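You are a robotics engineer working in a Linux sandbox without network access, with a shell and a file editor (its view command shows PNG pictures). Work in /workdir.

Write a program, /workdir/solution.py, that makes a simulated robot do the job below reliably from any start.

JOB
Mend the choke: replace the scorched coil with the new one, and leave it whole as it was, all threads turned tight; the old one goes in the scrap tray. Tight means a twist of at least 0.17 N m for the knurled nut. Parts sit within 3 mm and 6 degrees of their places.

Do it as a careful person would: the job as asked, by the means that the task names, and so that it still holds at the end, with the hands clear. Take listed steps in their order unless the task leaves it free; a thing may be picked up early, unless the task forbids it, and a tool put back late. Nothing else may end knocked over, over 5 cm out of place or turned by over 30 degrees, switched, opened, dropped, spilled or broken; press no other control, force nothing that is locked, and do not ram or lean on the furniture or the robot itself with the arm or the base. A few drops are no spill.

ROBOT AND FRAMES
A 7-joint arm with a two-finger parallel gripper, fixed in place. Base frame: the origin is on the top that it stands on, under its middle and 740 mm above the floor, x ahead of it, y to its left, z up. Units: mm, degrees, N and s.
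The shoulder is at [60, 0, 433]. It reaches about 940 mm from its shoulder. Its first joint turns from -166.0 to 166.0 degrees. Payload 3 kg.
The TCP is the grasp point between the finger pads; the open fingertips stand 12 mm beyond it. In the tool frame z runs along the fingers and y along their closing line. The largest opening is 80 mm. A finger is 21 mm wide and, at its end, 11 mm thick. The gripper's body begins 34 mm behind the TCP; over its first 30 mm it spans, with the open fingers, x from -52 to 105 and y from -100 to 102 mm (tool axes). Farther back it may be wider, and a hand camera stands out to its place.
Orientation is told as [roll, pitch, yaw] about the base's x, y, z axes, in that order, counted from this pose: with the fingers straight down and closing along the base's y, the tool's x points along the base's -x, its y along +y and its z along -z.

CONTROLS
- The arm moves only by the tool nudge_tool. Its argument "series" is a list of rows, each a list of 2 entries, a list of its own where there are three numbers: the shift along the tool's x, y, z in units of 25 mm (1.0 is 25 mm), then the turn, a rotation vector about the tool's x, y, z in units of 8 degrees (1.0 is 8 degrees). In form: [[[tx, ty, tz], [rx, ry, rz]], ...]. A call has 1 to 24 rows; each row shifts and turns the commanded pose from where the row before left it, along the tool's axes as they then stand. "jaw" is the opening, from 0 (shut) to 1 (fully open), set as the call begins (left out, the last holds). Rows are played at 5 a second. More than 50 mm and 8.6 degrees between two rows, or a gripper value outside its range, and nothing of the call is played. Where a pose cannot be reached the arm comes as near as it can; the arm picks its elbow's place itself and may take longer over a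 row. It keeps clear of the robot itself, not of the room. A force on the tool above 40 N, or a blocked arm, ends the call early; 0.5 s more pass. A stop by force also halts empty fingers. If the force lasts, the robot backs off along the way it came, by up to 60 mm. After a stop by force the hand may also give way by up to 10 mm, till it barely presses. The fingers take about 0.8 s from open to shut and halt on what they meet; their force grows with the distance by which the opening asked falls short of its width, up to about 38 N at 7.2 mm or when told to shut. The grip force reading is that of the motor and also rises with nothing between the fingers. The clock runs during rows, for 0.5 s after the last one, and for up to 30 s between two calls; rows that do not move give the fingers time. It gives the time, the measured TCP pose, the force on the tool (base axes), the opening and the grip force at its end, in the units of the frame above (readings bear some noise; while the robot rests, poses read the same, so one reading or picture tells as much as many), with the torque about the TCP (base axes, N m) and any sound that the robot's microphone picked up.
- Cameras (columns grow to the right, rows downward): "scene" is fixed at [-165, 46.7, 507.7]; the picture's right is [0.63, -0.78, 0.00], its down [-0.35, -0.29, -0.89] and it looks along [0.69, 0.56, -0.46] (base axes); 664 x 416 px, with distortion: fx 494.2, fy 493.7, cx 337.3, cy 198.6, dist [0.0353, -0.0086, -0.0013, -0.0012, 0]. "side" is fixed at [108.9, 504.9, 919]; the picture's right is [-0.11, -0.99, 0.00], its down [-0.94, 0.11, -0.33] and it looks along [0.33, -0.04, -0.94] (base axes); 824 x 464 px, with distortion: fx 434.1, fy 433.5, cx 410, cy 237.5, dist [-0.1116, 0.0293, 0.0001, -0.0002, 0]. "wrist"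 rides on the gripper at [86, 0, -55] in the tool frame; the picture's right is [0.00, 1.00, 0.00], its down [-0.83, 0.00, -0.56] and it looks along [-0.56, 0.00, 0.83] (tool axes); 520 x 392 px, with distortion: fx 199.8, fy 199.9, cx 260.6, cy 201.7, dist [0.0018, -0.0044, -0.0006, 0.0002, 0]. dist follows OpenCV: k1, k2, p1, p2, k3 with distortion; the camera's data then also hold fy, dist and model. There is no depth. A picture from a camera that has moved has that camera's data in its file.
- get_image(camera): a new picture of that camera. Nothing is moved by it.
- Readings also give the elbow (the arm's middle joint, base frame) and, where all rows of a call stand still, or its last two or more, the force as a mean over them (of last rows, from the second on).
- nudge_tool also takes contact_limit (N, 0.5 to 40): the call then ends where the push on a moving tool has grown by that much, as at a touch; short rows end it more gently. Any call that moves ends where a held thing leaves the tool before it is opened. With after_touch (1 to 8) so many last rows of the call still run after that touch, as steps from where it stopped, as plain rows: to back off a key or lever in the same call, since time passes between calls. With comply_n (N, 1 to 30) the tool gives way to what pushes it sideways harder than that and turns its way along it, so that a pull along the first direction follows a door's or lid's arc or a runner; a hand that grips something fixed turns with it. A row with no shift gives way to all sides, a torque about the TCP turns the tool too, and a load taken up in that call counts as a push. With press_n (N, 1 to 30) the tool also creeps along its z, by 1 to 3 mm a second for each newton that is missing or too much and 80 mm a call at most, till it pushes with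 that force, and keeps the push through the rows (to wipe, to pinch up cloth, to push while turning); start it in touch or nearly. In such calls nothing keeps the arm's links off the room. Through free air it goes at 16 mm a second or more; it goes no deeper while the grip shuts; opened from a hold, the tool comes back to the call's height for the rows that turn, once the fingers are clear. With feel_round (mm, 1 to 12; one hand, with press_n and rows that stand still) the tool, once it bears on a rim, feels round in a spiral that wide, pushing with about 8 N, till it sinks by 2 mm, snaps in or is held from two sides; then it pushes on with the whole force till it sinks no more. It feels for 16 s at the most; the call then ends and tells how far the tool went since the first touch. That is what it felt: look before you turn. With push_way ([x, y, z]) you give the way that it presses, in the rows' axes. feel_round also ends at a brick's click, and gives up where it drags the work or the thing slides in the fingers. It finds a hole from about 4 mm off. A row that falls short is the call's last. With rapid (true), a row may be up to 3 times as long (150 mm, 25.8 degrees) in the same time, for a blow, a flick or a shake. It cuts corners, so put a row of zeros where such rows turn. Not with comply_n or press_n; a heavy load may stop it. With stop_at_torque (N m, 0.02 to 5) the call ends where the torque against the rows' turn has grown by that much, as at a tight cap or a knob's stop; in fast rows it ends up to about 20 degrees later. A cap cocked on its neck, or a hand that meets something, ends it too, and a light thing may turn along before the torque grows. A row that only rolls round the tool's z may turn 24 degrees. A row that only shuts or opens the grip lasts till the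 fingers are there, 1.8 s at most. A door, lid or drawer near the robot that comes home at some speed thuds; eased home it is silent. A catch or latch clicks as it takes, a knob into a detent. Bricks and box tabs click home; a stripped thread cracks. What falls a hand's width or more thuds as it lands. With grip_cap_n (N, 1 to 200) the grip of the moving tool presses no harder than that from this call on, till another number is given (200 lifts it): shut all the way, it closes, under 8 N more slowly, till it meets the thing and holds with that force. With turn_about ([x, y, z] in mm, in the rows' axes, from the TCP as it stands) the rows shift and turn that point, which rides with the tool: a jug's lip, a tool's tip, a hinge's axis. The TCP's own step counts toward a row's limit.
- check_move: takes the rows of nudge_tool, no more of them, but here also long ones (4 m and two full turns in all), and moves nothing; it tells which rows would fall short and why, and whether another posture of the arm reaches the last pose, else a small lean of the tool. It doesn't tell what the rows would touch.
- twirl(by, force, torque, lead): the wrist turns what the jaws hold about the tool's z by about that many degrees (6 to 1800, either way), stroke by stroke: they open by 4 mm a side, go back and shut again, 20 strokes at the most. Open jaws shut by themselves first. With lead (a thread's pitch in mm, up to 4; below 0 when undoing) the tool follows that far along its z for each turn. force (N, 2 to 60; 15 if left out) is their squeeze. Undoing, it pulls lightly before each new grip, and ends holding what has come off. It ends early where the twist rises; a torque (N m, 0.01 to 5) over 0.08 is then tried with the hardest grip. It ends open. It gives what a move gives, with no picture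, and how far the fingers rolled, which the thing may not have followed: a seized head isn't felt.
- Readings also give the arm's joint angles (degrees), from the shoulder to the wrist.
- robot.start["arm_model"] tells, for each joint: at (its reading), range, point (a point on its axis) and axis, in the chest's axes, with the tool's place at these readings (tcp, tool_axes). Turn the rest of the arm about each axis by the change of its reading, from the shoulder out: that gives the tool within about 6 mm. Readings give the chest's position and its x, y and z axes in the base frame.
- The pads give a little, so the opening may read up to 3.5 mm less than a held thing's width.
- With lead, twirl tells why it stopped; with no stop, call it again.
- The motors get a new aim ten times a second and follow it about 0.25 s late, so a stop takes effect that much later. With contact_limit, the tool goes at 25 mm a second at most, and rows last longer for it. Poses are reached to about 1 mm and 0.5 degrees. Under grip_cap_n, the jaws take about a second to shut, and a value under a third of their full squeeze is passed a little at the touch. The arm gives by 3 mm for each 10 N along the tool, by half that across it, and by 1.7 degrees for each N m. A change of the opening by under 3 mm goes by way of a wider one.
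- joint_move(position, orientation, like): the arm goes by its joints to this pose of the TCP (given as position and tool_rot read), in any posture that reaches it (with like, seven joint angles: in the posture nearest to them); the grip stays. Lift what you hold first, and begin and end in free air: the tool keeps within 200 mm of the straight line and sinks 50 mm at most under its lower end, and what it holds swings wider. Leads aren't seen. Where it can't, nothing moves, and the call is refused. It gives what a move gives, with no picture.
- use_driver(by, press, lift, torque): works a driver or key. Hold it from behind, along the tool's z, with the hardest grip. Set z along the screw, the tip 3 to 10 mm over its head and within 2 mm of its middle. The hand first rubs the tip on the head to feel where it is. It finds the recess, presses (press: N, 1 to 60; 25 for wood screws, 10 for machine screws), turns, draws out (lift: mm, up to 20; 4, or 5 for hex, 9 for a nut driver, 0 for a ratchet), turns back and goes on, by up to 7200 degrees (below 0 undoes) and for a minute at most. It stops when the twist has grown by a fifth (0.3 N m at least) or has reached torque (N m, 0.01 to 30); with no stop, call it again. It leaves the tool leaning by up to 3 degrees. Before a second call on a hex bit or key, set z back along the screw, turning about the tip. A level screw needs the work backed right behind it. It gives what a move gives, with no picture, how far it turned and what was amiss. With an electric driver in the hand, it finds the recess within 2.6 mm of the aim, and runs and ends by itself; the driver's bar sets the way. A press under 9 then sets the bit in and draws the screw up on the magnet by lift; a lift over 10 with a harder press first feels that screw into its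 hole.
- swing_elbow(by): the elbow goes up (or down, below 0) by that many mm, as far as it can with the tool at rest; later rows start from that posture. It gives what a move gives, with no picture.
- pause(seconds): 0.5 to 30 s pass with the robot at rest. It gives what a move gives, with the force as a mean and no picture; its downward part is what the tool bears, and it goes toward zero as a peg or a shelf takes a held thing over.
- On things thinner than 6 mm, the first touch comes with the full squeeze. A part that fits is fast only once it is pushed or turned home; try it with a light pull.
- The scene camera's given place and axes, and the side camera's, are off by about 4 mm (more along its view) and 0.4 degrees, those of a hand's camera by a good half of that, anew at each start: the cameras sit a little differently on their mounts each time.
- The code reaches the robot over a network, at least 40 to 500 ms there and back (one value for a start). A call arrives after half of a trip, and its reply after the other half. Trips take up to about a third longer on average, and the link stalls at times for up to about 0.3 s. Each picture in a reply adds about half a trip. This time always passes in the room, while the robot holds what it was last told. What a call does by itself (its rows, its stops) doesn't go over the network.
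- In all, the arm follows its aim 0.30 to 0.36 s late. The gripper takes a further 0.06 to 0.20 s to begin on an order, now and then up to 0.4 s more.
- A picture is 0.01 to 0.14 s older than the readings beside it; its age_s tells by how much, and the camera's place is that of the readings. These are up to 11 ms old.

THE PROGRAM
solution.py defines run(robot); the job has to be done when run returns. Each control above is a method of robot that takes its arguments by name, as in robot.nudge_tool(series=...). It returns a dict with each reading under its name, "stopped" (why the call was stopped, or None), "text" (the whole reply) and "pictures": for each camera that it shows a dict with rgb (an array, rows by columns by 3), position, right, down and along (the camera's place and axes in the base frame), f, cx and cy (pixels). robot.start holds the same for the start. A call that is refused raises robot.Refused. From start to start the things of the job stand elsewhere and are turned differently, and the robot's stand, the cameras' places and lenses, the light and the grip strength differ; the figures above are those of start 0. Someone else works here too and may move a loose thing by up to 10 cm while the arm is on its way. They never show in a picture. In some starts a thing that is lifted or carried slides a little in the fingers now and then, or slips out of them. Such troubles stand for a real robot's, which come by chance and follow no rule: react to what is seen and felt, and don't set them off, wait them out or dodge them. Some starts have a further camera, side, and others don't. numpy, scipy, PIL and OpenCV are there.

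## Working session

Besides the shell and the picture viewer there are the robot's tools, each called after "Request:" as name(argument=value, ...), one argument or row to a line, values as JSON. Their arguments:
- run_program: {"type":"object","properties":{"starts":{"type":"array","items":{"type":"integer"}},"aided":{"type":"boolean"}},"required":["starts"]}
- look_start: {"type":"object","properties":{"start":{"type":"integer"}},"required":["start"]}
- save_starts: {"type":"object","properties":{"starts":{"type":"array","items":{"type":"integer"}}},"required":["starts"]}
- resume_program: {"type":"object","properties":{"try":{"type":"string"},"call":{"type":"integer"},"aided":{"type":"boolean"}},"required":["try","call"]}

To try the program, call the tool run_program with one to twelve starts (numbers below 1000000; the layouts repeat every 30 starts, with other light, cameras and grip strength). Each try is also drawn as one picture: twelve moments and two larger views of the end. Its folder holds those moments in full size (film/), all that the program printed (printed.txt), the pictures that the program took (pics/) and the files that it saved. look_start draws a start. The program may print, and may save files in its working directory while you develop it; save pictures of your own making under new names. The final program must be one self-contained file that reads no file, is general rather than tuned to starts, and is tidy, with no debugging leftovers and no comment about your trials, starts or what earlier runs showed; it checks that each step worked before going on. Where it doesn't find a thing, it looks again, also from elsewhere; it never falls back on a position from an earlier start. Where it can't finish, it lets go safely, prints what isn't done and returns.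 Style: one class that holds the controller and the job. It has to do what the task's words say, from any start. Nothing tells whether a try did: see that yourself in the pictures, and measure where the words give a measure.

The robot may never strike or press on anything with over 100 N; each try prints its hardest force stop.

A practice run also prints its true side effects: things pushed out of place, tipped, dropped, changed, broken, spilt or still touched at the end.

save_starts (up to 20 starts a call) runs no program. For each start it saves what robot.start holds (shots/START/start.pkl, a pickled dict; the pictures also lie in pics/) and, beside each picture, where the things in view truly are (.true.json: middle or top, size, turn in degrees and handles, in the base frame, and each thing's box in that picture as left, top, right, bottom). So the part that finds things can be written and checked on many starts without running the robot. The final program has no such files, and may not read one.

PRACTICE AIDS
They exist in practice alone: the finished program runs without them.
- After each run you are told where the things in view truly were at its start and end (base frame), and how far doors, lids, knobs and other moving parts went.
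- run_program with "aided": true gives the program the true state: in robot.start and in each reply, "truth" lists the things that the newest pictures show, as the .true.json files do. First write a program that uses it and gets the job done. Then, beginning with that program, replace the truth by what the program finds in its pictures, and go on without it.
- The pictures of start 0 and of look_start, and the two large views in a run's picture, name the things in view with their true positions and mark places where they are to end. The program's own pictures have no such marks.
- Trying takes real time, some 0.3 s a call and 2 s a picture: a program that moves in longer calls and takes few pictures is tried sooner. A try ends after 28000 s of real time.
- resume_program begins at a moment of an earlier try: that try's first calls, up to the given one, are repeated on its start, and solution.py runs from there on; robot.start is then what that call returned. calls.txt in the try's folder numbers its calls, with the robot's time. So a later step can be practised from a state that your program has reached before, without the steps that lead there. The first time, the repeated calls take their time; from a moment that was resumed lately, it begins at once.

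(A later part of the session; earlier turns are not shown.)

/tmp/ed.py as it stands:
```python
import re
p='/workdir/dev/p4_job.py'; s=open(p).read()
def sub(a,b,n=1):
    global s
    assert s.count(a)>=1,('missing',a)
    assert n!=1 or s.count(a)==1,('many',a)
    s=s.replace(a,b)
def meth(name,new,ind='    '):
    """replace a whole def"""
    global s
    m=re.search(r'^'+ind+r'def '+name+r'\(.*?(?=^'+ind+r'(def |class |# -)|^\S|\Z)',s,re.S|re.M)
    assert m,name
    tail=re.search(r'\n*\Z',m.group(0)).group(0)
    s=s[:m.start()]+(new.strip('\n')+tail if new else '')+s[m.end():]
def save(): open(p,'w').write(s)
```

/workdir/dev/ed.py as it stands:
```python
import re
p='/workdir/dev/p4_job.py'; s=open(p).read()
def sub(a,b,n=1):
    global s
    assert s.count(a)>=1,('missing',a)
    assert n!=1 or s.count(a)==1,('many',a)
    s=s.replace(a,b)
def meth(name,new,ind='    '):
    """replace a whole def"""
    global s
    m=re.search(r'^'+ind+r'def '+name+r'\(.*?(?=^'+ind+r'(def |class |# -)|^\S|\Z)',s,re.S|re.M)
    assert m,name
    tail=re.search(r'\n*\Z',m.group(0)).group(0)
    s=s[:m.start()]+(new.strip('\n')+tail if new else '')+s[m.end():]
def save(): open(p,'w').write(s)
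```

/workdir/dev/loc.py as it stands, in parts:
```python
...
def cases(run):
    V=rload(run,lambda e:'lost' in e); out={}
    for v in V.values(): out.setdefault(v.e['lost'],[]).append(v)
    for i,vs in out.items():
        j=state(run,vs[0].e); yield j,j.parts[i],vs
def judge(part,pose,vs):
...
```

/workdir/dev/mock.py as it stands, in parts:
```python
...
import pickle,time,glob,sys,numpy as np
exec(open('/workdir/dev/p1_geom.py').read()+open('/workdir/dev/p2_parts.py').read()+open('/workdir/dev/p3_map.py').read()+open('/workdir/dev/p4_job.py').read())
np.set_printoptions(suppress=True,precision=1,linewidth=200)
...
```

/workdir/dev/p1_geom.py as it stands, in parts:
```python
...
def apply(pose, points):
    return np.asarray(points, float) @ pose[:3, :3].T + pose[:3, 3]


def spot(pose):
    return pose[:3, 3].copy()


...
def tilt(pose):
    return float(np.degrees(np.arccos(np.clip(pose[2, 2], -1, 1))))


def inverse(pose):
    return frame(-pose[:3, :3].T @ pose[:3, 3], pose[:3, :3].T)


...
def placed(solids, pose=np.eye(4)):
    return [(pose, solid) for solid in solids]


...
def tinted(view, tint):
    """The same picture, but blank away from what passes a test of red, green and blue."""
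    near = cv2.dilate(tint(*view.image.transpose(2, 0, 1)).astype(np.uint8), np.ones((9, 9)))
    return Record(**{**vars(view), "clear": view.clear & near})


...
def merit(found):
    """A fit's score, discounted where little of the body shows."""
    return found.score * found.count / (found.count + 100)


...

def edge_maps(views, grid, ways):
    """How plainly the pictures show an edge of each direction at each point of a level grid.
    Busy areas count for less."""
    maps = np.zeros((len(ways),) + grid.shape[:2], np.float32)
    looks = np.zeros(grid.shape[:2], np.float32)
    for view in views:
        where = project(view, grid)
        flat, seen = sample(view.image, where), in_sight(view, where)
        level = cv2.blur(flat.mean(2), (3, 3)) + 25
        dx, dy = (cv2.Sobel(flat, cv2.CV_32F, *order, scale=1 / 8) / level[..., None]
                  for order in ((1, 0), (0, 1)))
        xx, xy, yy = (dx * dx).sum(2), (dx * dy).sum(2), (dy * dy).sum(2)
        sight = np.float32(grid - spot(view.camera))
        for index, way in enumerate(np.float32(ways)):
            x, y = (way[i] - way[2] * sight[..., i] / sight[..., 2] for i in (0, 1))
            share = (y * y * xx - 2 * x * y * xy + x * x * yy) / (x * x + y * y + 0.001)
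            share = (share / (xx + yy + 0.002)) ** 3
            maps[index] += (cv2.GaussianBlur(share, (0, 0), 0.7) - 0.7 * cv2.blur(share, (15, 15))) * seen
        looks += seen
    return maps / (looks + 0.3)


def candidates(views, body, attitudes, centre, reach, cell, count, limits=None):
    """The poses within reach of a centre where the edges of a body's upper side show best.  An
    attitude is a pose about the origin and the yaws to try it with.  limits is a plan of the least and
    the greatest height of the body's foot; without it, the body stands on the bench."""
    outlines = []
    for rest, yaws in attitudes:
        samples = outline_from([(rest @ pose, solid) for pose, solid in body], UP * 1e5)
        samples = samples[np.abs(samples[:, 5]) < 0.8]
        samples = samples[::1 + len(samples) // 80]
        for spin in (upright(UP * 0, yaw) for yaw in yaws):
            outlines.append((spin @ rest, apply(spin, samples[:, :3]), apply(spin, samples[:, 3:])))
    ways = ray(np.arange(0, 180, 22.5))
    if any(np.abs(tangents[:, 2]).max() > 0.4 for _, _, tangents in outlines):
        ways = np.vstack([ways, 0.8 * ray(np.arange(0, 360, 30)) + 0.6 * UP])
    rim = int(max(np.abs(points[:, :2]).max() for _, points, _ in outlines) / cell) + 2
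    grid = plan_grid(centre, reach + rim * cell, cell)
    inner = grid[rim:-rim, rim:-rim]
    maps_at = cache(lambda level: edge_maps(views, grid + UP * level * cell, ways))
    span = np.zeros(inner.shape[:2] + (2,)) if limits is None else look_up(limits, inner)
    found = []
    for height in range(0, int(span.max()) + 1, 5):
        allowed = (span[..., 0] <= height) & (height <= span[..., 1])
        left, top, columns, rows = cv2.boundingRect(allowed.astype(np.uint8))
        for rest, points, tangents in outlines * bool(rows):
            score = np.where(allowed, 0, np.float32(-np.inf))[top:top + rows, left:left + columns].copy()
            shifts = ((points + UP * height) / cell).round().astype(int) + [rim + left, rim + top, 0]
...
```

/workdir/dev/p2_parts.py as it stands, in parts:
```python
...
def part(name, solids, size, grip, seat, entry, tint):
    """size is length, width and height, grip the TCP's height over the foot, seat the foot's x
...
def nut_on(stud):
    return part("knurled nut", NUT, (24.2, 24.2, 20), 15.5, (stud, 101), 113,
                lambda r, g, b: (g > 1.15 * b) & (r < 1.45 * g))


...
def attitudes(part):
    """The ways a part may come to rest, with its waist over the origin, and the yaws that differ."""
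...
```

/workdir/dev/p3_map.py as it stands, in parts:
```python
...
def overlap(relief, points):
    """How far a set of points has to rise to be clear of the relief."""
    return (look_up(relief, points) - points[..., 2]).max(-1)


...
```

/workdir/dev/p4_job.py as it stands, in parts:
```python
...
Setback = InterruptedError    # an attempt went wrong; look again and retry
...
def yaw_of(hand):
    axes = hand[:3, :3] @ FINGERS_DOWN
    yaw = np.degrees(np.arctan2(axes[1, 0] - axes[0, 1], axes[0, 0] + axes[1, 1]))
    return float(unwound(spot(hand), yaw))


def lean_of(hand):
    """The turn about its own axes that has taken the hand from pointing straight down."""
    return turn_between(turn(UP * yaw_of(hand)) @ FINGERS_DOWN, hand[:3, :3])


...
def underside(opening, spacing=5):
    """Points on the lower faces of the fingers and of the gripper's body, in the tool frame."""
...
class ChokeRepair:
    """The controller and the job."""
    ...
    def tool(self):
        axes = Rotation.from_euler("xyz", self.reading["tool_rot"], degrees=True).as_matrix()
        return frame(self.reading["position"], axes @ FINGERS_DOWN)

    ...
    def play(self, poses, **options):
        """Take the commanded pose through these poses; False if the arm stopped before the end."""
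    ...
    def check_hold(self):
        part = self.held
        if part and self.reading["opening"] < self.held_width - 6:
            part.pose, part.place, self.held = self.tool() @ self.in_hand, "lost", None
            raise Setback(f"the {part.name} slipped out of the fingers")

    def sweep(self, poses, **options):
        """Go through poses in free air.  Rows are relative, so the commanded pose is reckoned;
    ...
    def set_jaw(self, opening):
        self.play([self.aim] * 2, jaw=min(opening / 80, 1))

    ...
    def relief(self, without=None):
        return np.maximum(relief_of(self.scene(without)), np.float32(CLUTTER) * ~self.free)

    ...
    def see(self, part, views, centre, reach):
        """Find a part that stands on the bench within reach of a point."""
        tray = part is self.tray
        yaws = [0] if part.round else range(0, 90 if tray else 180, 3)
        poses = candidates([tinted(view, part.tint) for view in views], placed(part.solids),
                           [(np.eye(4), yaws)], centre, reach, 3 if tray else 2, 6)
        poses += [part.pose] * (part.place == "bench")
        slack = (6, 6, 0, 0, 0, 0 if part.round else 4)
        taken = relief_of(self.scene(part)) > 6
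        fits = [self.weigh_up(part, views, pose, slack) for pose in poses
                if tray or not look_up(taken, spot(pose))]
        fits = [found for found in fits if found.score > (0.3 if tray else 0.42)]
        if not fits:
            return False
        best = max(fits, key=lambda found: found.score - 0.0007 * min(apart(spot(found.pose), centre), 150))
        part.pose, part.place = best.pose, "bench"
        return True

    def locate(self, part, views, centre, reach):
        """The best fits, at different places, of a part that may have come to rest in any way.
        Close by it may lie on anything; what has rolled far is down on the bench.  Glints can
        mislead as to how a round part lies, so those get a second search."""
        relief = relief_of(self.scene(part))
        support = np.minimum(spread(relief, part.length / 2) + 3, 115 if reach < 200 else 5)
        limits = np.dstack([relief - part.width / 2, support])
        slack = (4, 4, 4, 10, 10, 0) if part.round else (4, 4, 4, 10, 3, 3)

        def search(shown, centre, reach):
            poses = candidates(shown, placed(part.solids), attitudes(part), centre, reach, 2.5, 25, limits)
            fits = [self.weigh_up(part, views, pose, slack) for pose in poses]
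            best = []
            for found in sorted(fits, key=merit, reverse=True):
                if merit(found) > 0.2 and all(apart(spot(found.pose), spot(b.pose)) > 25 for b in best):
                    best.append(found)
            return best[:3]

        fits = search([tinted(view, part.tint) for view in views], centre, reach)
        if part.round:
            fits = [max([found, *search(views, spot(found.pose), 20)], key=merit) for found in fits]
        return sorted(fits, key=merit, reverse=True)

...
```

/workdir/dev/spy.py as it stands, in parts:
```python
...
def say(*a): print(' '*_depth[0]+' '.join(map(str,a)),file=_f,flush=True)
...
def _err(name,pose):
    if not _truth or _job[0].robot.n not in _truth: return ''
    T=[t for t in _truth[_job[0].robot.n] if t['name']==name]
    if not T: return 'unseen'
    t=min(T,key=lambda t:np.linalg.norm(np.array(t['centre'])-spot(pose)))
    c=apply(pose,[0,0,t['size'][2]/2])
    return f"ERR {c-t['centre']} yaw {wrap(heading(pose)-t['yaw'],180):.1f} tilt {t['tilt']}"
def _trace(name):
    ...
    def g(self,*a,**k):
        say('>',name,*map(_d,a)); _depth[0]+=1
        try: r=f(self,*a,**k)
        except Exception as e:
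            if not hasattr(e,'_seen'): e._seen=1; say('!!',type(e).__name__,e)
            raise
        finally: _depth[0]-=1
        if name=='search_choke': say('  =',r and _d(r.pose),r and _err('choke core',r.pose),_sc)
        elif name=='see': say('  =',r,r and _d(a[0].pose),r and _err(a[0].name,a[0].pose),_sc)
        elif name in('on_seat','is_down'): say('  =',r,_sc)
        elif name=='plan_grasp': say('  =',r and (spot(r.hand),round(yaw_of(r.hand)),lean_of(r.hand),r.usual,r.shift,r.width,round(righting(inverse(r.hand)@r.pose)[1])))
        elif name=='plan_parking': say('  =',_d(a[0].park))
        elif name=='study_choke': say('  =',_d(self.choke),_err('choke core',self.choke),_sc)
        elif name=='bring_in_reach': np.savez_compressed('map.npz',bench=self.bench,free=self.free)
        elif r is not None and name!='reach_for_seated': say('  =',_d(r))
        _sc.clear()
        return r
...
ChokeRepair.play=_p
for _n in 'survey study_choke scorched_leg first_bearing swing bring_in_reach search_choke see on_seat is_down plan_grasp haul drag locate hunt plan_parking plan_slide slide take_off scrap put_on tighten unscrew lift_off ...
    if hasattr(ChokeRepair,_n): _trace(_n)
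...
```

```bash
cd /workdir && python3 - <<'E'
exec(open('dev/ed.py').read())
sub('''        def search(shown, centre, reach):
            poses = candidates(shown, placed(part.solids), attitudes(part), centre, reach, 2.5, 25, limits)
''','''        def search(centre, reach):
            poses = candidates(views, placed(part.solids), attitudes(part), centre, reach, 2.5, 25,
                               part.tint, limits)
''')
sub("fits = search([tinted(view, part.tint) for view in views], centre, reach)","fits = search(centre, reach)")
sub("*search(views, spot(found.pose), 20)]","*search(spot(found.pose), 20)]")
sub('''        poses = candidates([tinted(view, part.tint) for view in views], placed(part.solids),
                           [(np.eye(4), yaws)], centre, reach, 3 if tray else 2, 6)''',
'''        poses = candidates(views, placed(part.solids), [(np.eye(4), yaws)], centre, reach,
                           3 if tray else 2, 6, part.tint)''')
save()
p='/workdir/dev/p1_geom.py'; s=open(p).read()
meth('tinted','','')
sub("def edge_maps(views, grid, ways):","def edge_maps(views, grid, ways, tint):")
sub('''Busy areas count for less."""''','''Busy areas count for less, and only edges beside a colour that passes the tint's test."""''')
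sub('''        level = cv2.blur(flat.mean(2), (3, 3)) + 25
''','''        wanted = seen * cv2.dilate(np.uint8(tint(*flat.transpose(2, 0, 1))), np.ones((3, 3)))
        level = cv2.blur(flat.mean(2), (3, 3)) + 25
''')
sub("(15, 15))) * seen","(15, 15))) * wanted")
sub("count, limits=None):","count, tint=lambda r, g, b: r >= 0,\n               limits=None):")
sub("level * cell, ways))","level * cell, ways, tint))")
s=s.replace('\n\n\n\n\n','\n\n\n')
save()
E
cat > /tmp/t3.py <<'E'
exec(open('/workdir/dev/loc.py').read())
for run in sys.argv[1:]:
    for j,pt,vs in cases(run):
        if not pt.threaded and 'scorched' not in pt.name: continue
        F=j.locate(pt,vs,spot(pt.pose),140)
        R=[(merit(f),i,*judge(pt,f.pose,vs),f.count) for i,f in enumerate(F)]
        print(run[9:],pt.name[:8],'OK' if R and R[0][3] else 'BAD',*[f'{r[0]:.2f}' for r in R],R[0][2] if R and not R[0][3] else '',end='; ',flush=True)
E
export OMP_NUM_THREADS=1; (python3 /tmp/t3.py 019_start6 019_start9 019_start11 019_start12 019_start14 > /tmp/o1 2>&1 &) ; python3 /tmp/t3.py 019_start15 019_start17 019_start19 019_start20 > /tmp/o2 2>&1; while pgrep -f t3.py >/dev/null; do sleep 3; done; cat /tmp/o1 /tmp/o2 | sed 's/\[ */[/g; s/  */ /g'
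```

```text
6 knurled BAD ; 6 knurled OK 0.54 ; 6 scorched OK 0.68 0.68 ; 9 knurled OK 0.52 ; 9 knurled OK 0.56 0.27 ; 9 scorched BAD 0.29 0.28 0.26 err [97.8 -58.7 3. ] tilt 83/0 z 17; 11 knurled OK 0.48 0.25 ; 11 knurled OK 0.50 0.48 ; 12 knurled BAD 0.27 err [-162.1 -176.6 -86.3] tilt 108/0 z 111; 12 knurled OK 0.51 0.25 ; 12 scorched OK 0.55 0.52 0.27 ; 14 knurled OK 0.50 ; 14 knurled OK 0.43 0.29 0.28 ; 14 scorched OK 0.55 0.30 0.28 ; 15 knurled BAD 0.27 0.26 err [-60. 185.9 25.7] tilt 76/90 z 17; 15 knurled OK 0.64 ; 15 scorched OK 0.64 0.64 ; 17 knurled BAD 0.31 0.31 0.27 err [-71.6 -86.5 -33.3] tilt 90/0 z 111; 17 knurled OK 0.45 0.44 0.27 ; 17 scorched OK 0.48 0.48 0.25 ; 19 knurled OK 0.48 0.32 ; 19 knurled OK 0.59 ; 19 scorched OK 0.54 0.54 0.33 ; 20 knurled OK 0.51 ; 20 knurled OK 0.55 ; 20 scorched OK 0.64 0.26 0.26 ; 
```

```bash
cd /workdir && sed -i 's/(g > 1.15 \* b) & (r < 1.45 \* g)/(g > 1.15 * b) \& (r - g < 1.2 * (g - b))/' dev/p2_parts.py && cat > dev/exp_slip.py <<'E'

# ---- practice only: let some parts fall on their way, to exercise the recovery
_carry=ChokeRepair.carry; _n=[0]; _R=[None]
def _c(self,goal,floor=30):
    if _R[0] is None:
        _R[0]=np.random.default_rng(int(abs(self.robot.start['position'][0])*10)+SALT); _R.append(set(_R[0].choice(16,DROPS,replace=False).tolist()))
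    rng=_R[0]
    if not self.held_as_usual: return _carry(self,goal,floor)
    _n[0]+=1
    if _n[0]-1 not in _R[1]: return _carry(self,goal,floor)
    got=[]; self.sweep=lambda poses,**k: got.extend(poses); _carry(self,goal,floor); del self.sweep
    k=int(rng.integers(1,max(2,len(got)-1))); self.sweep(got[:k])
    say('INDUCED',self.held.name,apply(inverse(self.choke),spot(self.tool()@self.in_hand)))
    self.play(got[k:k+2] or [self.aim],jaw=(self.held_width+5)/80); self.set_jaw(0); self.check_hold()
    raise Setback('induced drop did not happen')
ChokeRepair.carry=_c
E
cat > dev/build.sh <<'E'
#!/bin/sh
# build.sh [final | slip DROPS SALT]
cd /workdir/dev
cat p1_geom.py p2_parts.py p3_map.py p4_job.py > ../solution.py
[ "$1" = final ] || cat spy.py >> ../solution.py
[ "$1" = slip ] && { cat exp_slip.py; echo "DROPS=$2; SALT=$3"; } >> ../solution.py
python3 -c "import ast;ast.parse(open('../solution.py').read())"
E
python3 - <<'E'
s=open('/workdir/dev/spy.py').read()
s=s.replace("round(yaw_of(r.hand)),lean_of(r.hand),r.usual,r.shift,r.width,","round(yaw_of(r.hand)),lean_of(r.hand),r.kind,round(r.shift),round(r.width),")
s=s.replace("        elif name=='plan_parking'","""        elif name=='locate': say('  =',[(round(merit(f),2),spot(f.pose).round().tolist(),round(tilt(f.pose))) for f in r])
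        elif name=='hunt': say('  =',a[0].place,apply(inverse(self.choke),spot(a[0].pose)),round(tilt(a[0].pose)),_err(a[0].name,a[0].pose))
        elif name=='plan_drag': say('  =',spot(r[0]),lean_of(r[0]),r[1],overlap(self.relief(a[0]),apply(r[0],underside(0))))
        elif name=='plan_parking'""")
s=s.replace("haul drag locate","haul drag plan_drag locate")
s=s.replace("""    if not _truth or _job[0].robot.n not in _truth: return ''
    T=[t for t in _truth[_job[0].robot.n] if t['name']==name]""","""    if not _truth: return ''
    T=[t for n in range(_job[0].robot.n-6*(name!='choke core'),_job[0].robot.n+1)[::-1] for t in _truth.get(n,[]) if t['name']==name]""")
open('/workdir/dev/spy.py','w').write(s)
E
dev/build.sh slip 2 0; python3 -c "
exec(open('/workdir/solution.py').read())"
```

```text
(no output)
```

Request:
run_program(
  starts=[11,13,16,18,21,22,23,24,25,26,28,29],
  aided=true,
)

```text
start 11: the program ran to its end; ended at 1185 s after 503 calls; force stops 0; side effects: none; picture: runs/020_start11/film.png
truly, at the start (base frame, mm): choke core middle [597.0, 405.0, 57.0], turned -169.0 degrees; red choke coil middle [656.0, 417.0, 39.0], turned -169.0 degrees; spacer ring middle [656.0, 417.0, 62.0], turned -169.0 degrees; new coil middle [373.0, 417.0, 17.0], turned -22.0 degrees; spacer ring middle [597.0, 405.0, 62.0], turned -169.0 degrees; blue choke coil middle [538.0, 393.0, 39.0], turned -169.0 degrees; spacer ring middle [538.0, 393.0, 62.0], turned -169.0 degrees; iron yoke middle [597.0, 405.0, 74.0], turned -169.0 degrees; insulating bar middle [597.0, 405.0, 86.0], turned -169.0 degrees; clamp bar middle [597.0, 405.0, 96.0], turned -169.0 degrees; knurled nut middle [697.0, 425.0, 111.0], turned -169.0 degrees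; knurled nut middle [497.0, 385.0, 111.0], turned -169.0 degrees; scorched coil middle [597.0, 405.0, 39.0], turned -169.0 degrees; scrap tray top [424.0, 197.0, 4.0], turned -158.0 degrees
truly, at the end (base frame, mm): choke core middle [597.0, 405.0, 57.0], turned -169.0 degrees; red choke coil middle [656.0, 417.0, 39.0], turned -169.0 degrees; spacer ring middle [656.0, 417.0, 62.0], turned -169.0 degrees; new coil middle [597.0, 406.0, 39.0], turned 9.0 degrees; spacer ring middle [596.0, 405.0, 62.0], turned -169.0 degrees; blue choke coil middle [538.0, 394.0, 39.0], turned -169.0 degrees; spacer ring middle [538.0, 394.0, 62.0], turned -169.0 degrees; iron yoke middle [597.0, 405.0, 74.0], turned -169.0 degrees; insulating bar middle [596.0, 405.0, 86.0], turned -169.0 degrees; clamp bar middle [596.0, 405.0, 96.0], turned -168.0 degrees; knurled nut middle [697.0, 425.0, 111.0], turned -157.0 degrees; knurled nut middle [497.0, 385.0, 111.0], turned 42.0 degrees; scorched coil middle [425.0, 196.0, 21.0], turned -170.0 degrees; scrap tray top [422.0, 193.0, 4.0], turned -161.0 degrees; scrap tray middle [422.0, 193.0, 15.0], turned -161.0 degrees; leaflet middle [734.0, 148.0, 133.0], turned -126.0 degrees
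The choke is mended and the scorched coil is in the tray.

start 13: the program ran to its end; ended at 1022 s after 464 calls; force stops 0; side effects: none; picture: runs/020_start13/film.png
truly, at the start (base frame, mm): choke core middle [565.0, 424.0, 57.0], turned -82.0 degrees; red choke coil middle [557.0, 484.0, 39.0], turned -82.0 degrees; spacer ring middle [557.0, 484.0, 62.0], turned -82.0 degrees; new coil middle [346.0, 407.0, 17.0], turned 94.0 degrees; spacer ring middle [565.0, 424.0, 62.0], turned -82.0 degrees; blue choke coil middle [574.0, 365.0, 39.0], turned -82.0 degrees; spacer ring middle [574.0, 365.0, 62.0], turned -82.0 degrees; iron yoke middle [565.0, 424.0, 74.0], turned -82.0 degrees; insulating bar middle [565.0, 424.0, 86.0], turned -82.0 degrees; clamp bar middle [565.0, 424.0, 96.0], turned -82.0 degrees; knurled nut middle [551.0, 525.0, 111.0], turned -82.0 degrees; knurled nut middle [580.0, 323.0, 111.0], turned -82.0 degrees; scorched coil middle [565.0, 424.0, 39.0], turned -82.0 degrees; scrap tray top [411.0, 243.0, 4.0], turned -114.0 degrees; scrap tray middle [411.0, 243.0, 15.0], turned -114.0 degrees
truly, at the end (base frame, mm): choke core middle [563.0, 423.0, 57.0], turned -82.0 degrees; red choke coil middle [555.0, 483.0, 39.0], turned -82.0 degrees; spacer ring middle [555.0, 483.0, 62.0], turned -82.0 degrees; new coil middle [563.0, 423.0, 39.0], turned 77.0 degrees; spacer ring middle [564.0, 424.0, 62.0], turned -99.0 degrees; blue choke coil middle [572.0, 364.0, 39.0], turned -81.0 degrees; spacer ring middle [572.0, 364.0, 62.0], turned -81.0 degrees; iron yoke middle [564.0, 424.0, 74.0], turned -82.0 degrees; insulating bar middle [563.0, 424.0, 86.0], turned -82.0 degrees; clamp bar middle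 [564.0, 424.0, 96.0], turned -82.0 degrees; knurled nut middle [549.0, 524.0, 111.0], turned 111.0 degrees; knurled nut middle [578.0, 322.0, 111.0], turned 122.0 degrees; scorched coil middle [412.0, 242.0, 21.0], turned -82.0 degrees; scrap tray top [411.0, 243.0, 4.0], turned -114.0 degrees; leaflet middle [816.0, 218.0, 133.0], turned -138.0 degrees; scrap tray middle [411.0, 243.0, 15.0], turned -114.0 degrees
The choke is mended and the scorched coil is in the tray.

start 16: the program ran to its end; ended at 1255 s after 566 calls; force stops 1, the hardest at 40 N; side effects: none; picture: runs/020_start16/film.png
truly, at the start (base frame, mm): choke core middle [644.0, 508.0, 57.0], turned -124.0 degrees; red choke coil middle [678.0, 558.0, 39.0], turned -124.0 degrees; spacer ring middle [678.0, 558.0, 62.0], turned -124.0 degrees; new coil middle [431.0, 401.0, 17.0], turned 175.0 degrees; spacer ring middle [644.0, 508.0, 62.0], turned -124.0 degrees; blue choke coil middle [610.0, 458.0, 39.0], turned -124.0 degrees; spacer ring middle [610.0, 458.0, 62.0], turned -124.0 degrees; iron yoke middle [644.0, 508.0, 74.0], turned -124.0 degrees; insulating bar middle [644.0, 508.0, 86.0], turned -124.0 degrees; clamp bar middle [644.0, 508.0, 96.0], turned -124.0 degrees; knurled nut middle [702.0, 592.0, 111.0], turned -124.0 degrees; knurled nut middle [587.0, 424.0, 111.0], turned -124.0 degrees; scorched coil middle [644.0, 508.0, 39.0], turned -124.0 degrees; scrap tray top [375.0, 219.0, 4.0], turned -163.0 degrees; scrap tray middle [375.0, 219.0, 15.0], turned -163.0 degrees
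truly, at the end (base frame, mm): choke core middle [642.0, 504.0, 57.0], turned -124.0 degrees; red choke coil middle [676.0, 553.0, 39.0], turned -124.0 degrees; spacer ring middle [676.0, 553.0, 62.0], turned -124.0 degrees; new coil middle [642.0, 504.0, 39.0], turned -175.0 degrees; spacer ring middle [643.0, 504.0, 62.0], turned -124.0 degrees; blue choke coil middle [608.0, 455.0, 39.0], turned -124.0 degrees; spacer ring middle [608.0, 455.0, 62.0], turned -124.0 degrees; iron yoke middle [642.0, 505.0, 74.0], turned -124.0 degrees; insulating bar middle [641.0, 504.0, 86.0], turned -124.0 degrees; clamp bar middle [642.0, 504.0, 96.0], turned -124.0 degrees; knurled nut middle [700.0, 588.0, 111.0], turned 39.0 degrees; knurled nut middle [584.0, 420.0, 111.0], turned 87.0 degrees; scorched coil middle [374.0, 219.0, 21.0], turned -124.0 degrees; scrap tray top [375.0, 219.0, 4.0], turned -163.0 degrees; leaflet middle [821.0, 294.0, 133.0], turned -115.0 degrees
The choke is mended and the scorched coil is in the tray.

start 18: the program ran to its end; ended at 542 s after 225 calls; force stops 19, the hardest at 56 N; side effects: ch scorched is still touched; ch leaflet is still touched; picture: runs/020_start18/film.png
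truly, at the start (base frame, mm): choke core middle [589.0, 429.0, 57.0], turned -100.0 degrees; red choke coil middle [599.0, 488.0, 39.0], turned -100.0 degrees; spacer ring middle [599.0, 488.0, 62.0], turned -100.0 degrees; new coil middle [293.0, 370.0, 17.0], turned 114.0 degrees; spacer ring middle [589.0, 429.0, 62.0], turned -100.0 degrees; blue choke coil middle [578.0, 370.0, 39.0], turned -100.0 degrees; spacer ring middle [578.0, 370.0, 62.0], turned -100.0 degrees; iron yoke middle [589.0, 429.0, 74.0], turned -100.0 degrees; insulating bar middle [589.0, 429.0, 86.0], turned -100.0 degrees; clamp bar middle [589.0, 429.0, 96.0], turned -100.0 degrees; knurled nut middle [606.0, 529.0, 111.0], turned -100.0 degrees; knurled nut middle [571.0, 328.0, 111.0], turned -100.0 degrees; scorched coil middle [589.0, 429.0, 39.0], turned -100.0 degrees; scrap tray top [407.0, 282.0, 4.0], turned -124.0 degrees; scrap tray middle [407.0, 282.0, 15.0], turned -124.0 degrees
truly, at the end (base frame, mm): choke core middle [586.0, 432.0, 57.0], turned -100.0 degrees; red choke coil middle [597.0, 491.0, 39.0], turned -101.0 degrees; spacer ring middle [597.0, 491.0, 62.0], turned -101.0 degrees; new coil middle [293.0, 370.0, 17.0], turned 114.0 degrees; spacer ring middle [481.0, 401.0, 6.0], turned -148.0 degrees; blue choke coil middle [576.0, 373.0, 39.0], turned -100.0 degrees; spacer ring middle [576.0, 373.0, 62.0], turned -100.0 degrees; iron yoke middle [369.0, 120.0, 7.0], turned -85.0 degrees; insulating bar middle [370.0, 491.0, 5.0], turned -130.0 degrees; clamp bar middle [451.0, 481.0, 5.0], turned -130.0 degrees; knurled nut middle [460.0, 559.0, 10.0], turned 51.0 degrees; knurled nut middle [470.0, 190.0, 10.0], turned 68.0 degrees; scorched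 coil middle [764.0, 2.0, 221.0], turned -33.0 degrees; scrap tray top [407.0, 282.0, 4.0], turned -124.0 degrees; leaflet middle [820.0, 279.0, 145.0], turned -161.0 degrees; cable tie packet middle [534.0, -109.0, 30.0], turned -139.0 degrees
Not done: putting the scorched coil in the tray, and all that follows it: the arm was stopped on its way.
The hand could not be put safely away: the arm was stopped on its way.

start 21: the program ran to its end; ended at 1112 s after 496 calls; force stops 0; side effects: none; picture: runs/020_start21/film.png
truly, at the start (base frame, mm): choke core middle [557.0, 432.0, 57.0], turned -148.0 degrees; red choke coil middle [608.0, 463.0, 39.0], turned -148.0 degrees; spacer ring middle [608.0, 463.0, 62.0], turned -148.0 degrees; new coil middle [388.0, 455.0, 17.0], turned -112.0 degrees; spacer ring middle [557.0, 432.0, 62.0], turned -148.0 degrees; blue choke coil middle [506.0, 400.0, 39.0], turned -148.0 degrees; spacer ring middle [506.0, 400.0, 62.0], turned -148.0 degrees; iron yoke middle [557.0, 432.0, 74.0], turned -148.0 degrees; insulating bar middle [557.0, 432.0, 86.0], turned -148.0 degrees; clamp bar middle [557.0, 432.0, 96.0], turned -148.0 degrees; knurled nut middle [643.0, 485.0, 111.0], turned -148.0 degrees; knurled nut middle [470.0, 378.0, 111.0], turned -148.0 degrees; scorched coil middle [557.0, 432.0, 39.0], turned -148.0 degrees; scrap tray top [406.0, 248.0, 4.0], turned -147.0 degrees
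truly, at the end (base frame, mm): choke core middle [557.0, 431.0, 57.0], turned -148.0 degrees; red choke coil middle [608.0, 463.0, 39.0], turned -148.0 degrees; spacer ring middle [608.0, 463.0, 62.0], turned -148.0 degrees; new coil middle [557.0, 432.0, 39.0], turned -136.0 degrees; spacer ring middle [557.0, 432.0, 62.0], turned -148.0 degrees; blue choke coil middle [506.0, 400.0, 39.0], turned -148.0 degrees; spacer ring middle [506.0, 400.0, 62.0], turned -148.0 degrees; iron yoke middle [557.0, 431.0, 74.0], turned -148.0 degrees; insulating bar middle [557.0, 432.0, 86.0], turned -148.0 degrees; clamp bar middle [557.0, 432.0, 96.0], turned -148.0 degrees; knurled nut middle [643.0, 485.0, 111.0], turned -127.0 degrees; knurled nut middle [470.0, 378.0, 111.0], turned 59.0 degrees; scorched coil middle [407.0, 248.0, 21.0], turned -148.0 degrees; scrap tray top [406.0, 248.0, 4.0], turned -147.0 degrees; scrap tray middle [406.0, 248.0, 15.0], turned -147.0 degrees; leaflet middle [698.0, 212.0, 133.0], turned -143.0 degrees
The choke is mended and the scorched coil is in the tray.

start 22: the program ran to its end; ended at 938 s after 456 calls; force stops 0; side effects: none; picture: runs/020_start22/film.png
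truly, at the start (base frame, mm): choke core middle [603.0, 461.0, 57.0], turned -100.0 degrees; red choke coil middle [614.0, 520.0, 39.0], turned -100.0 degrees; spacer ring middle [614.0, 520.0, 62.0], turned -100.0 degrees; new coil middle [280.0, 389.0, 17.0], turned 125.0 degrees; spacer ring middle [603.0, 461.0, 62.0], turned -100.0 degrees; blue choke coil middle [592.0, 402.0, 39.0], turned -100.0 degrees; spacer ring middle [592.0, 402.0, 62.0], turned -100.0 degrees; iron yoke middle [603.0, 461.0, 74.0], turned -100.0 degrees; insulating bar middle [603.0, 461.0, 86.0], turned -100.0 degrees; clamp bar middle [603.0, 461.0, 96.0], turned -100.0 degrees; knurled nut middle [621.0, 562.0, 111.0], turned -100.0 degrees; knurled nut middle [584.0, 361.0, 111.0], turned -100.0 degrees; scorched coil middle [603.0, 461.0, 39.0], turned -100.0 degrees; scrap tray top [402.0, 273.0, 4.0], turned -90.0 degrees; leaflet middle [672.0, 195.0, 133.0], turned -133.0 degrees; scrap tray middle [402.0, 273.0, 15.0], turned -90.0 degrees
truly, at the end (base frame, mm): choke core middle [600.0, 459.0, 57.0], turned -101.0 degrees; red choke coil middle [611.0, 518.0, 39.0], turned -101.0 degrees; spacer ring middle [611.0, 518.0, 62.0], turned -100.0 degrees; new coil middle [600.0, 459.0, 39.0], turned -179.0 degrees; spacer ring middle [600.0, 458.0, 62.0], turned 127.0 degrees; blue choke coil middle [589.0, 400.0, 39.0], turned -100.0 degrees; spacer ring middle [589.0, 400.0, 62.0], turned -100.0 degrees; iron yoke middle [600.0, 459.0, 74.0], turned -101.0 degrees; insulating bar middle [600.0, 459.0, 86.0], turned -101.0 degrees; clamp bar middle [600.0, 459.0, 96.0], turned -101.0 degrees; knurled nut middle [618.0, 559.0, 111.0], turned 96.0 degrees; knurled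 nut middle [581.0, 359.0, 111.0], turned 96.0 degrees; scorched coil middle [403.0, 273.0, 21.0], turned -101.0 degrees; scrap tray top [402.0, 273.0, 4.0], turned -90.0 degrees; leaflet middle [672.0, 195.0, 133.0], turned -133.0 degrees; scrap tray middle [402.0, 273.0, 15.0], turned -90.0 degrees
The choke is mended and the scorched coil is in the tray.

start 23: the program ran to its end; ended at 883 s after 433 calls; force stops 0; side effects: none; picture: runs/020_start23/film.png
truly, at the start (base frame, mm): choke core middle [551.0, 529.0, 57.0], turned -173.0 degrees; red choke coil middle [610.0, 537.0, 39.0], turned -173.0 degrees; spacer ring middle [610.0, 537.0, 62.0], turned -173.0 degrees; new coil middle [506.0, 323.0, 17.0], turned -68.0 degrees; spacer ring middle [551.0, 529.0, 62.0], turned -173.0 degrees; blue choke coil middle [491.0, 522.0, 39.0], turned -173.0 degrees; spacer ring middle [491.0, 522.0, 62.0], turned -173.0 degrees; iron yoke middle [551.0, 529.0, 74.0], turned -173.0 degrees; insulating bar middle [551.0, 529.0, 86.0], turned -173.0 degrees; clamp bar middle [551.0, 529.0, 96.0], turned -173.0 degrees; knurled nut middle [652.0, 542.0, 111.0], turned -173.0 degrees; knurled nut middle [450.0, 517.0, 111.0], turned -173.0 degrees; scorched coil middle [551.0, 529.0, 39.0], turned -173.0 degrees; scrap tray top [358.0, 211.0, 4.0], turned -58.0 degrees; scrap tray middle [358.0, 211.0, 15.0], turned -58.0 degrees; leaflet middle [721.0, 239.0, 133.0], turned -125.0 degrees
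truly, at the end (base frame, mm): choke core middle [550.0, 525.0, 57.0], turned -172.0 degrees; red choke coil middle [609.0, 533.0, 39.0], turned -172.0 degrees; spacer ring middle [609.0, 533.0, 62.0], turned -172.0 degrees; new coil middle [550.0, 525.0, 39.0], turned -96.0 degrees; spacer ring middle [550.0, 525.0, 62.0], turned -172.0 degrees; blue choke coil middle [490.0, 517.0, 39.0], turned -173.0 degrees; spacer ring middle [490.0, 517.0, 62.0], turned -173.0 degrees; iron yoke middle [550.0, 525.0, 74.0], turned -172.0 degrees; insulating bar middle [549.0, 526.0, 86.0], turned -172.0 degrees; clamp bar middle [550.0, 525.0, 96.0], turned -172.0 degrees; knurled nut middle [651.0, 538.0, 111.0], turned 37.0 degrees; knurled nut middle [449.0, 511.0, 111.0], turned 35.0 degrees; scorched coil middle [357.0, 210.0, 21.0], turned -173.0 degrees; scrap tray top [358.0, 211.0, 4.0], turned -58.0 degrees; leaflet middle [721.0, 239.0, 133.0], turned -125.0 degrees; scrap tray middle [358.0, 211.0, 15.0], turned -58.0 degrees
The choke is mended and the scorched coil is in the tray.

start 24: the program ran to its end; ended at 1147 s after 525 calls; force stops 0; side effects: none; picture: runs/020_start24/film.png
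truly, at the start (base frame, mm): choke core middle [579.0, 463.0, 57.0], turned -134.0 degrees; red choke coil middle [621.0, 506.0, 39.0], turned -134.0 degrees; spacer ring middle [621.0, 506.0, 62.0], turned -134.0 degrees; new coil middle [364.0, 409.0, 17.0], turned 28.0 degrees; spacer ring middle [579.0, 463.0, 62.0], turned -134.0 degrees; blue choke coil middle [537.0, 420.0, 39.0], turned -134.0 degrees; spacer ring middle [537.0, 420.0, 62.0], turned -134.0 degrees; iron yoke middle [579.0, 463.0, 74.0], turned -134.0 degrees; insulating bar middle [579.0, 463.0, 86.0], turned -134.0 degrees; clamp bar middle [579.0, 463.0, 96.0], turned -134.0 degrees; knurled nut middle [650.0, 536.0, 111.0], turned -134.0 degrees; knurled nut middle [508.0, 390.0, 111.0], turned -134.0 degrees; scorched coil middle [579.0, 463.0, 39.0], turned -134.0 degrees; scrap tray top [427.0, 217.0, 4.0], turned -135.0 degrees; scrap tray middle [427.0, 217.0, 15.0], turned -135.0 degrees; parts bin middle [520.0, -95.0, 45.0], turned -135.0 degrees
truly, at the end (base frame, mm): choke core middle [576.0, 460.0, 57.0], turned -134.0 degrees; red choke coil middle [617.0, 503.0, 39.0], turned -134.0 degrees; spacer ring middle [617.0, 503.0, 62.0], turned -134.0 degrees; new coil middle [576.0, 461.0, 39.0], turned 55.0 degrees; spacer ring middle [575.0, 460.0, 62.0], turned -133.0 degrees; blue choke coil middle [534.0, 417.0, 39.0], turned -134.0 degrees; spacer ring middle [534.0, 417.0, 62.0], turned -134.0 degrees; iron yoke middle [576.0, 460.0, 74.0], turned -133.0 degrees; insulating bar middle [576.0, 461.0, 86.0], turned -134.0 degrees; clamp bar middle [576.0, 461.0, 96.0], turned -134.0 degrees; knurled nut middle [646.0, 534.0, 111.0], turned -133.0 degrees; knurled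 nut middle [505.0, 386.0, 111.0], turned 73.0 degrees; scorched coil middle [428.0, 217.0, 21.0], turned -164.0 degrees; scrap tray top [427.0, 217.0, 4.0], turned -135.0 degrees; leaflet middle [829.0, 360.0, 133.0], turned -137.0 degrees; scrap tray middle [427.0, 217.0, 15.0], turned -135.0 degrees
The choke is mended and the scorched coil is in the tray.

start 25: the program ran to its end; ended at 589 s after 230 calls; force stops 0; side effects: ch nut2 is still touched; picture: runs/020_start25/film.png
truly, at the start (base frame, mm): choke core middle [560.0, 490.0, 57.0], turned 166.0 degrees; red choke coil middle [618.0, 475.0, 39.0], turned 166.0 degrees; spacer ring middle [618.0, 475.0, 62.0], turned 166.0 degrees; new coil middle [284.0, 288.0, 17.0], turned 9.0 degrees; spacer ring middle [560.0, 490.0, 62.0], turned 166.0 degrees; blue choke coil middle [502.0, 505.0, 39.0], turned 166.0 degrees; spacer ring middle [502.0, 505.0, 62.0], turned 166.0 degrees; iron yoke middle [560.0, 490.0, 74.0], turned 166.0 degrees; insulating bar middle [560.0, 490.0, 86.0], turned 166.0 degrees; clamp bar middle [560.0, 490.0, 96.0], turned 166.0 degrees; knurled nut middle [659.0, 465.0, 111.0], turned 166.0 degrees; knurled nut middle [462.0, 516.0, 111.0], turned 166.0 degrees; scorched coil middle [560.0, 490.0, 39.0], turned 166.0 degrees; scrap tray top [442.0, 350.0, 4.0], turned -145.0 degrees
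truly, at the end (base frame, mm): choke core middle [560.0, 489.0, 57.0], turned 165.0 degrees; red choke coil middle [618.0, 474.0, 39.0], turned 165.0 degrees; spacer ring middle [618.0, 474.0, 62.0], turned 165.0 degrees; new coil middle [284.0, 288.0, 17.0], turned 9.0 degrees; spacer ring middle [560.0, 489.0, 62.0], turned 165.0 degrees; blue choke coil middle [502.0, 504.0, 39.0], turned 165.0 degrees; spacer ring middle [502.0, 504.0, 62.0], turned 165.0 degrees; iron yoke middle [560.0, 488.0, 74.0], turned 165.0 degrees; insulating bar middle [560.0, 488.0, 86.0], turned 165.0 degrees; clamp bar middle [560.0, 488.0, 96.0], turned 165.0 degrees; knurled nut middle [358.0, 289.0, 10.0], turned 16.0 degrees; knurled nut middle [385.0, 156.0, 163.0], turned -97.0 degrees; scorched coil middle [560.0, 489.0, 39.0], turned 165.0 degrees; scrap tray top [442.0, 350.0, 4.0], turned -145.0 degrees; scrap tray middle [442.0, 350.0, 15.0], turned -145.0 degrees; parts bin middle [520.0, -95.0, 45.0], turned -135.0 degrees
Not done: taking off the knurled nut, and all that follows it: the arm was stopped on its way.
The hand could not be put safely away: the arm was stopped on its way.

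start 26: the program ran to its end; ended at 1058 s after 439 calls; force stops 2, the hardest at 40 N; side effects: none; picture: runs/020_start26/film.png
truly, at the start (base frame, mm): choke core middle [546.0, 435.0, 57.0], turned -100.0 degrees; red choke coil middle [556.0, 494.0, 39.0], turned -100.0 degrees; spacer ring middle [556.0, 494.0, 62.0], turned -100.0 degrees; new coil middle [250.0, 317.0, 17.0], turned -180.0 degrees; spacer ring middle [546.0, 435.0, 62.0], turned -100.0 degrees; blue choke coil middle [536.0, 376.0, 39.0], turned -100.0 degrees; spacer ring middle [536.0, 376.0, 62.0], turned -100.0 degrees; iron yoke middle [546.0, 435.0, 74.0], turned -100.0 degrees; insulating bar middle [546.0, 435.0, 86.0], turned -100.0 degrees; clamp bar middle [546.0, 435.0, 96.0], turned -100.0 degrees; knurled nut middle [564.0, 535.0, 111.0], turned -100.0 degrees; knurled nut middle [529.0, 334.0, 111.0], turned -100.0 degrees; scorched coil middle [546.0, 435.0, 39.0], turned -100.0 degrees; scrap tray top [416.0, 208.0, 4.0], turned -121.0 degrees
truly, at the end (base frame, mm): choke core middle [546.0, 435.0, 57.0], turned -100.0 degrees; red choke coil middle [556.0, 494.0, 39.0], turned -100.0 degrees; spacer ring middle [556.0, 494.0, 62.0], turned -100.0 degrees; new coil middle [546.0, 435.0, 39.0], turned 130.0 degrees; spacer ring middle [547.0, 435.0, 62.0], turned -84.0 degrees; blue choke coil middle [536.0, 375.0, 39.0], turned -100.0 degrees; spacer ring middle [536.0, 375.0, 62.0], turned -100.0 degrees; iron yoke middle [546.0, 435.0, 74.0], turned -100.0 degrees; insulating bar middle [546.0, 435.0, 86.0], turned -100.0 degrees; clamp bar middle [546.0, 435.0, 96.0], turned -100.0 degrees; knurled nut middle [563.0, 535.0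, 111.0], turned 89.0 degrees; knurled nut middle [529.0, 334.0, 111.0], turned 96.0 degrees; scorched coil middle [418.0, 206.0, 21.0], turned -124.0 degrees; scrap tray top [416.0, 208.0, 4.0], turned -121.0 degrees; scrap tray middle [416.0, 208.0, 15.0], turned -121.0 degrees; leaflet middle [795.0, 292.0, 133.0], turned -138.0 degrees
The choke is mended and the scorched coil is in the tray.

start 28: the program ran to its end; ended at 1207 s after 415 calls; force stops 12, the hardest at 40 N; side effects: none; picture: runs/020_start28/film.png
truly, at the start (base frame, mm): choke core middle [557.0, 455.0, 57.0], turned -153.0 degrees; red choke coil middle [610.0, 483.0, 39.0], turned -153.0 degrees; spacer ring middle [610.0, 483.0, 62.0], turned -153.0 degrees; new coil middle [293.0, 360.0, 17.0], turned 110.0 degrees; spacer ring middle [557.0, 455.0, 62.0], turned -153.0 degrees; blue choke coil middle [504.0, 428.0, 39.0], turned -153.0 degrees; spacer ring middle [504.0, 428.0, 62.0], turned -153.0 degrees; iron yoke middle [557.0, 455.0, 74.0], turned -153.0 degrees; insulating bar middle [557.0, 455.0, 86.0], turned -153.0 degrees; clamp bar middle [557.0, 455.0, 96.0], turned -153.0 degrees; knurled nut middle [648.0, 502.0, 111.0], turned -153.0 degrees; knurled nut middle [466.0, 408.0, 111.0], turned -153.0 degrees; scorched coil middle [557.0, 455.0, 39.0], turned -153.0 degrees; scrap tray top [407.0, 272.0, 4.0], turned -118.0 degrees
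truly, at the end (base frame, mm): choke core middle [556.0, 455.0, 57.0], turned -153.0 degrees; red choke coil middle [610.0, 482.0, 39.0], turned -153.0 degrees; spacer ring middle [610.0, 483.0, 62.0], turned -152.0 degrees; new coil middle [293.0, 360.0, 17.0], turned 110.0 degrees; spacer ring middle [557.0, 455.0, 62.0], turned -153.0 degrees; blue choke coil middle [503.0, 427.0, 39.0], turned -153.0 degrees; spacer ring middle [503.0, 428.0, 62.0], turned -153.0 degrees; iron yoke middle [549.0, 296.0, 7.0], turned -146.0 degrees; insulating bar middle [369.0, 140.0, 5.0], turned -168.0 degrees; clamp bar middle [440.0, 541.0, 5.0], turned -122.0 degrees; knurled nut middle [626.0, 338.0, 10.0], turned -11.0 degrees; knurled nut middle [269.0, 289.0, 10.0], turned 68.0 degrees; scorched coil middle [557.0, 455.0, 39.0], turned -153.0 degrees; scrap tray top [369.0, 284.0, 4.0], turned -107.0 degrees; leaflet middle [736.0, 201.0, 133.0], turned -147.0 degrees; scrap tray middle [369.0, 284.0, 15.0], turned -107.0 degrees
Not done: taking off the iron yoke, and all that follows it: the fingers cannot get round the iron yoke.

start 29: the program ran to its end; ended at 1203 s after 583 calls; force stops 0; side effects: none; picture: runs/020_start29/film.png
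truly, at the start (base frame, mm): choke core middle [627.0, 400.0, 57.0], turned -155.0 degrees; red choke coil middle [682.0, 425.0, 39.0], turned -155.0 degrees; spacer ring middle [682.0, 425.0, 62.0], turned -155.0 degrees; new coil middle [346.0, 424.0, 17.0], turned -174.0 degrees; spacer ring middle [627.0, 400.0, 62.0], turned -155.0 degrees; blue choke coil middle [573.0, 375.0, 39.0], turned -155.0 degrees; spacer ring middle [573.0, 375.0, 62.0], turned -155.0 degrees; iron yoke middle [627.0, 400.0, 74.0], turned -155.0 degrees; insulating bar middle [627.0, 400.0, 86.0], turned -155.0 degrees; clamp bar middle [627.0, 400.0, 96.0], turned -155.0 degrees; knurled nut middle [720.0, 442.0, 111.0], turned -155.0 degrees; knurled nut middle [535.0, 357.0, 111.0], turned -155.0 degrees; scorched coil middle [627.0, 400.0, 39.0], turned -155.0 degrees; scrap tray top [488.0, 188.0, 4.0], turned -96.0 degrees; scrap tray middle [488.0, 188.0, 15.0], turned -96.0 degrees; parts bin middle [520.0, -95.0, 45.0], turned -135.0 degrees
truly, at the end (base frame, mm): choke core middle [624.0, 397.0, 57.0], turned -155.0 degrees; red choke coil middle [678.0, 422.0, 39.0], turned -155.0 degrees; spacer ring middle [678.0, 422.0, 62.0], turned -155.0 degrees; new coil middle [625.0, 397.0, 39.0], turned -137.0 degrees; spacer ring middle [624.0, 398.0, 62.0], turned -154.0 degrees; blue choke coil middle [570.0, 372.0, 39.0], turned -155.0 degrees; spacer ring middle [570.0, 372.0, 62.0], turned -155.0 degrees; iron yoke middle [624.0, 397.0, 74.0], turned -155.0 degrees; insulating bar middle [624.0, 397.0, 86.0], turned -155.0 degrees; clamp bar middle [625.0, 398.0, 96.0], turned -155.0 degrees; knurled nut middle [716.0, 440.0, 111.0], turned 53.0 degrees; knurled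 nut middle [531.0, 354.0, 111.0], turned -23.0 degrees; scorched coil middle [489.0, 187.0, 21.0], turned -155.0 degrees; scrap tray top [488.0, 188.0, 4.0], turned -96.0 degrees; leaflet middle [756.0, 167.0, 133.0], turned -136.0 degrees; scrap tray middle [488.0, 188.0, 15.0], turned -96.0 degrees
The choke is mended and the scorched coil is in the tray.
```

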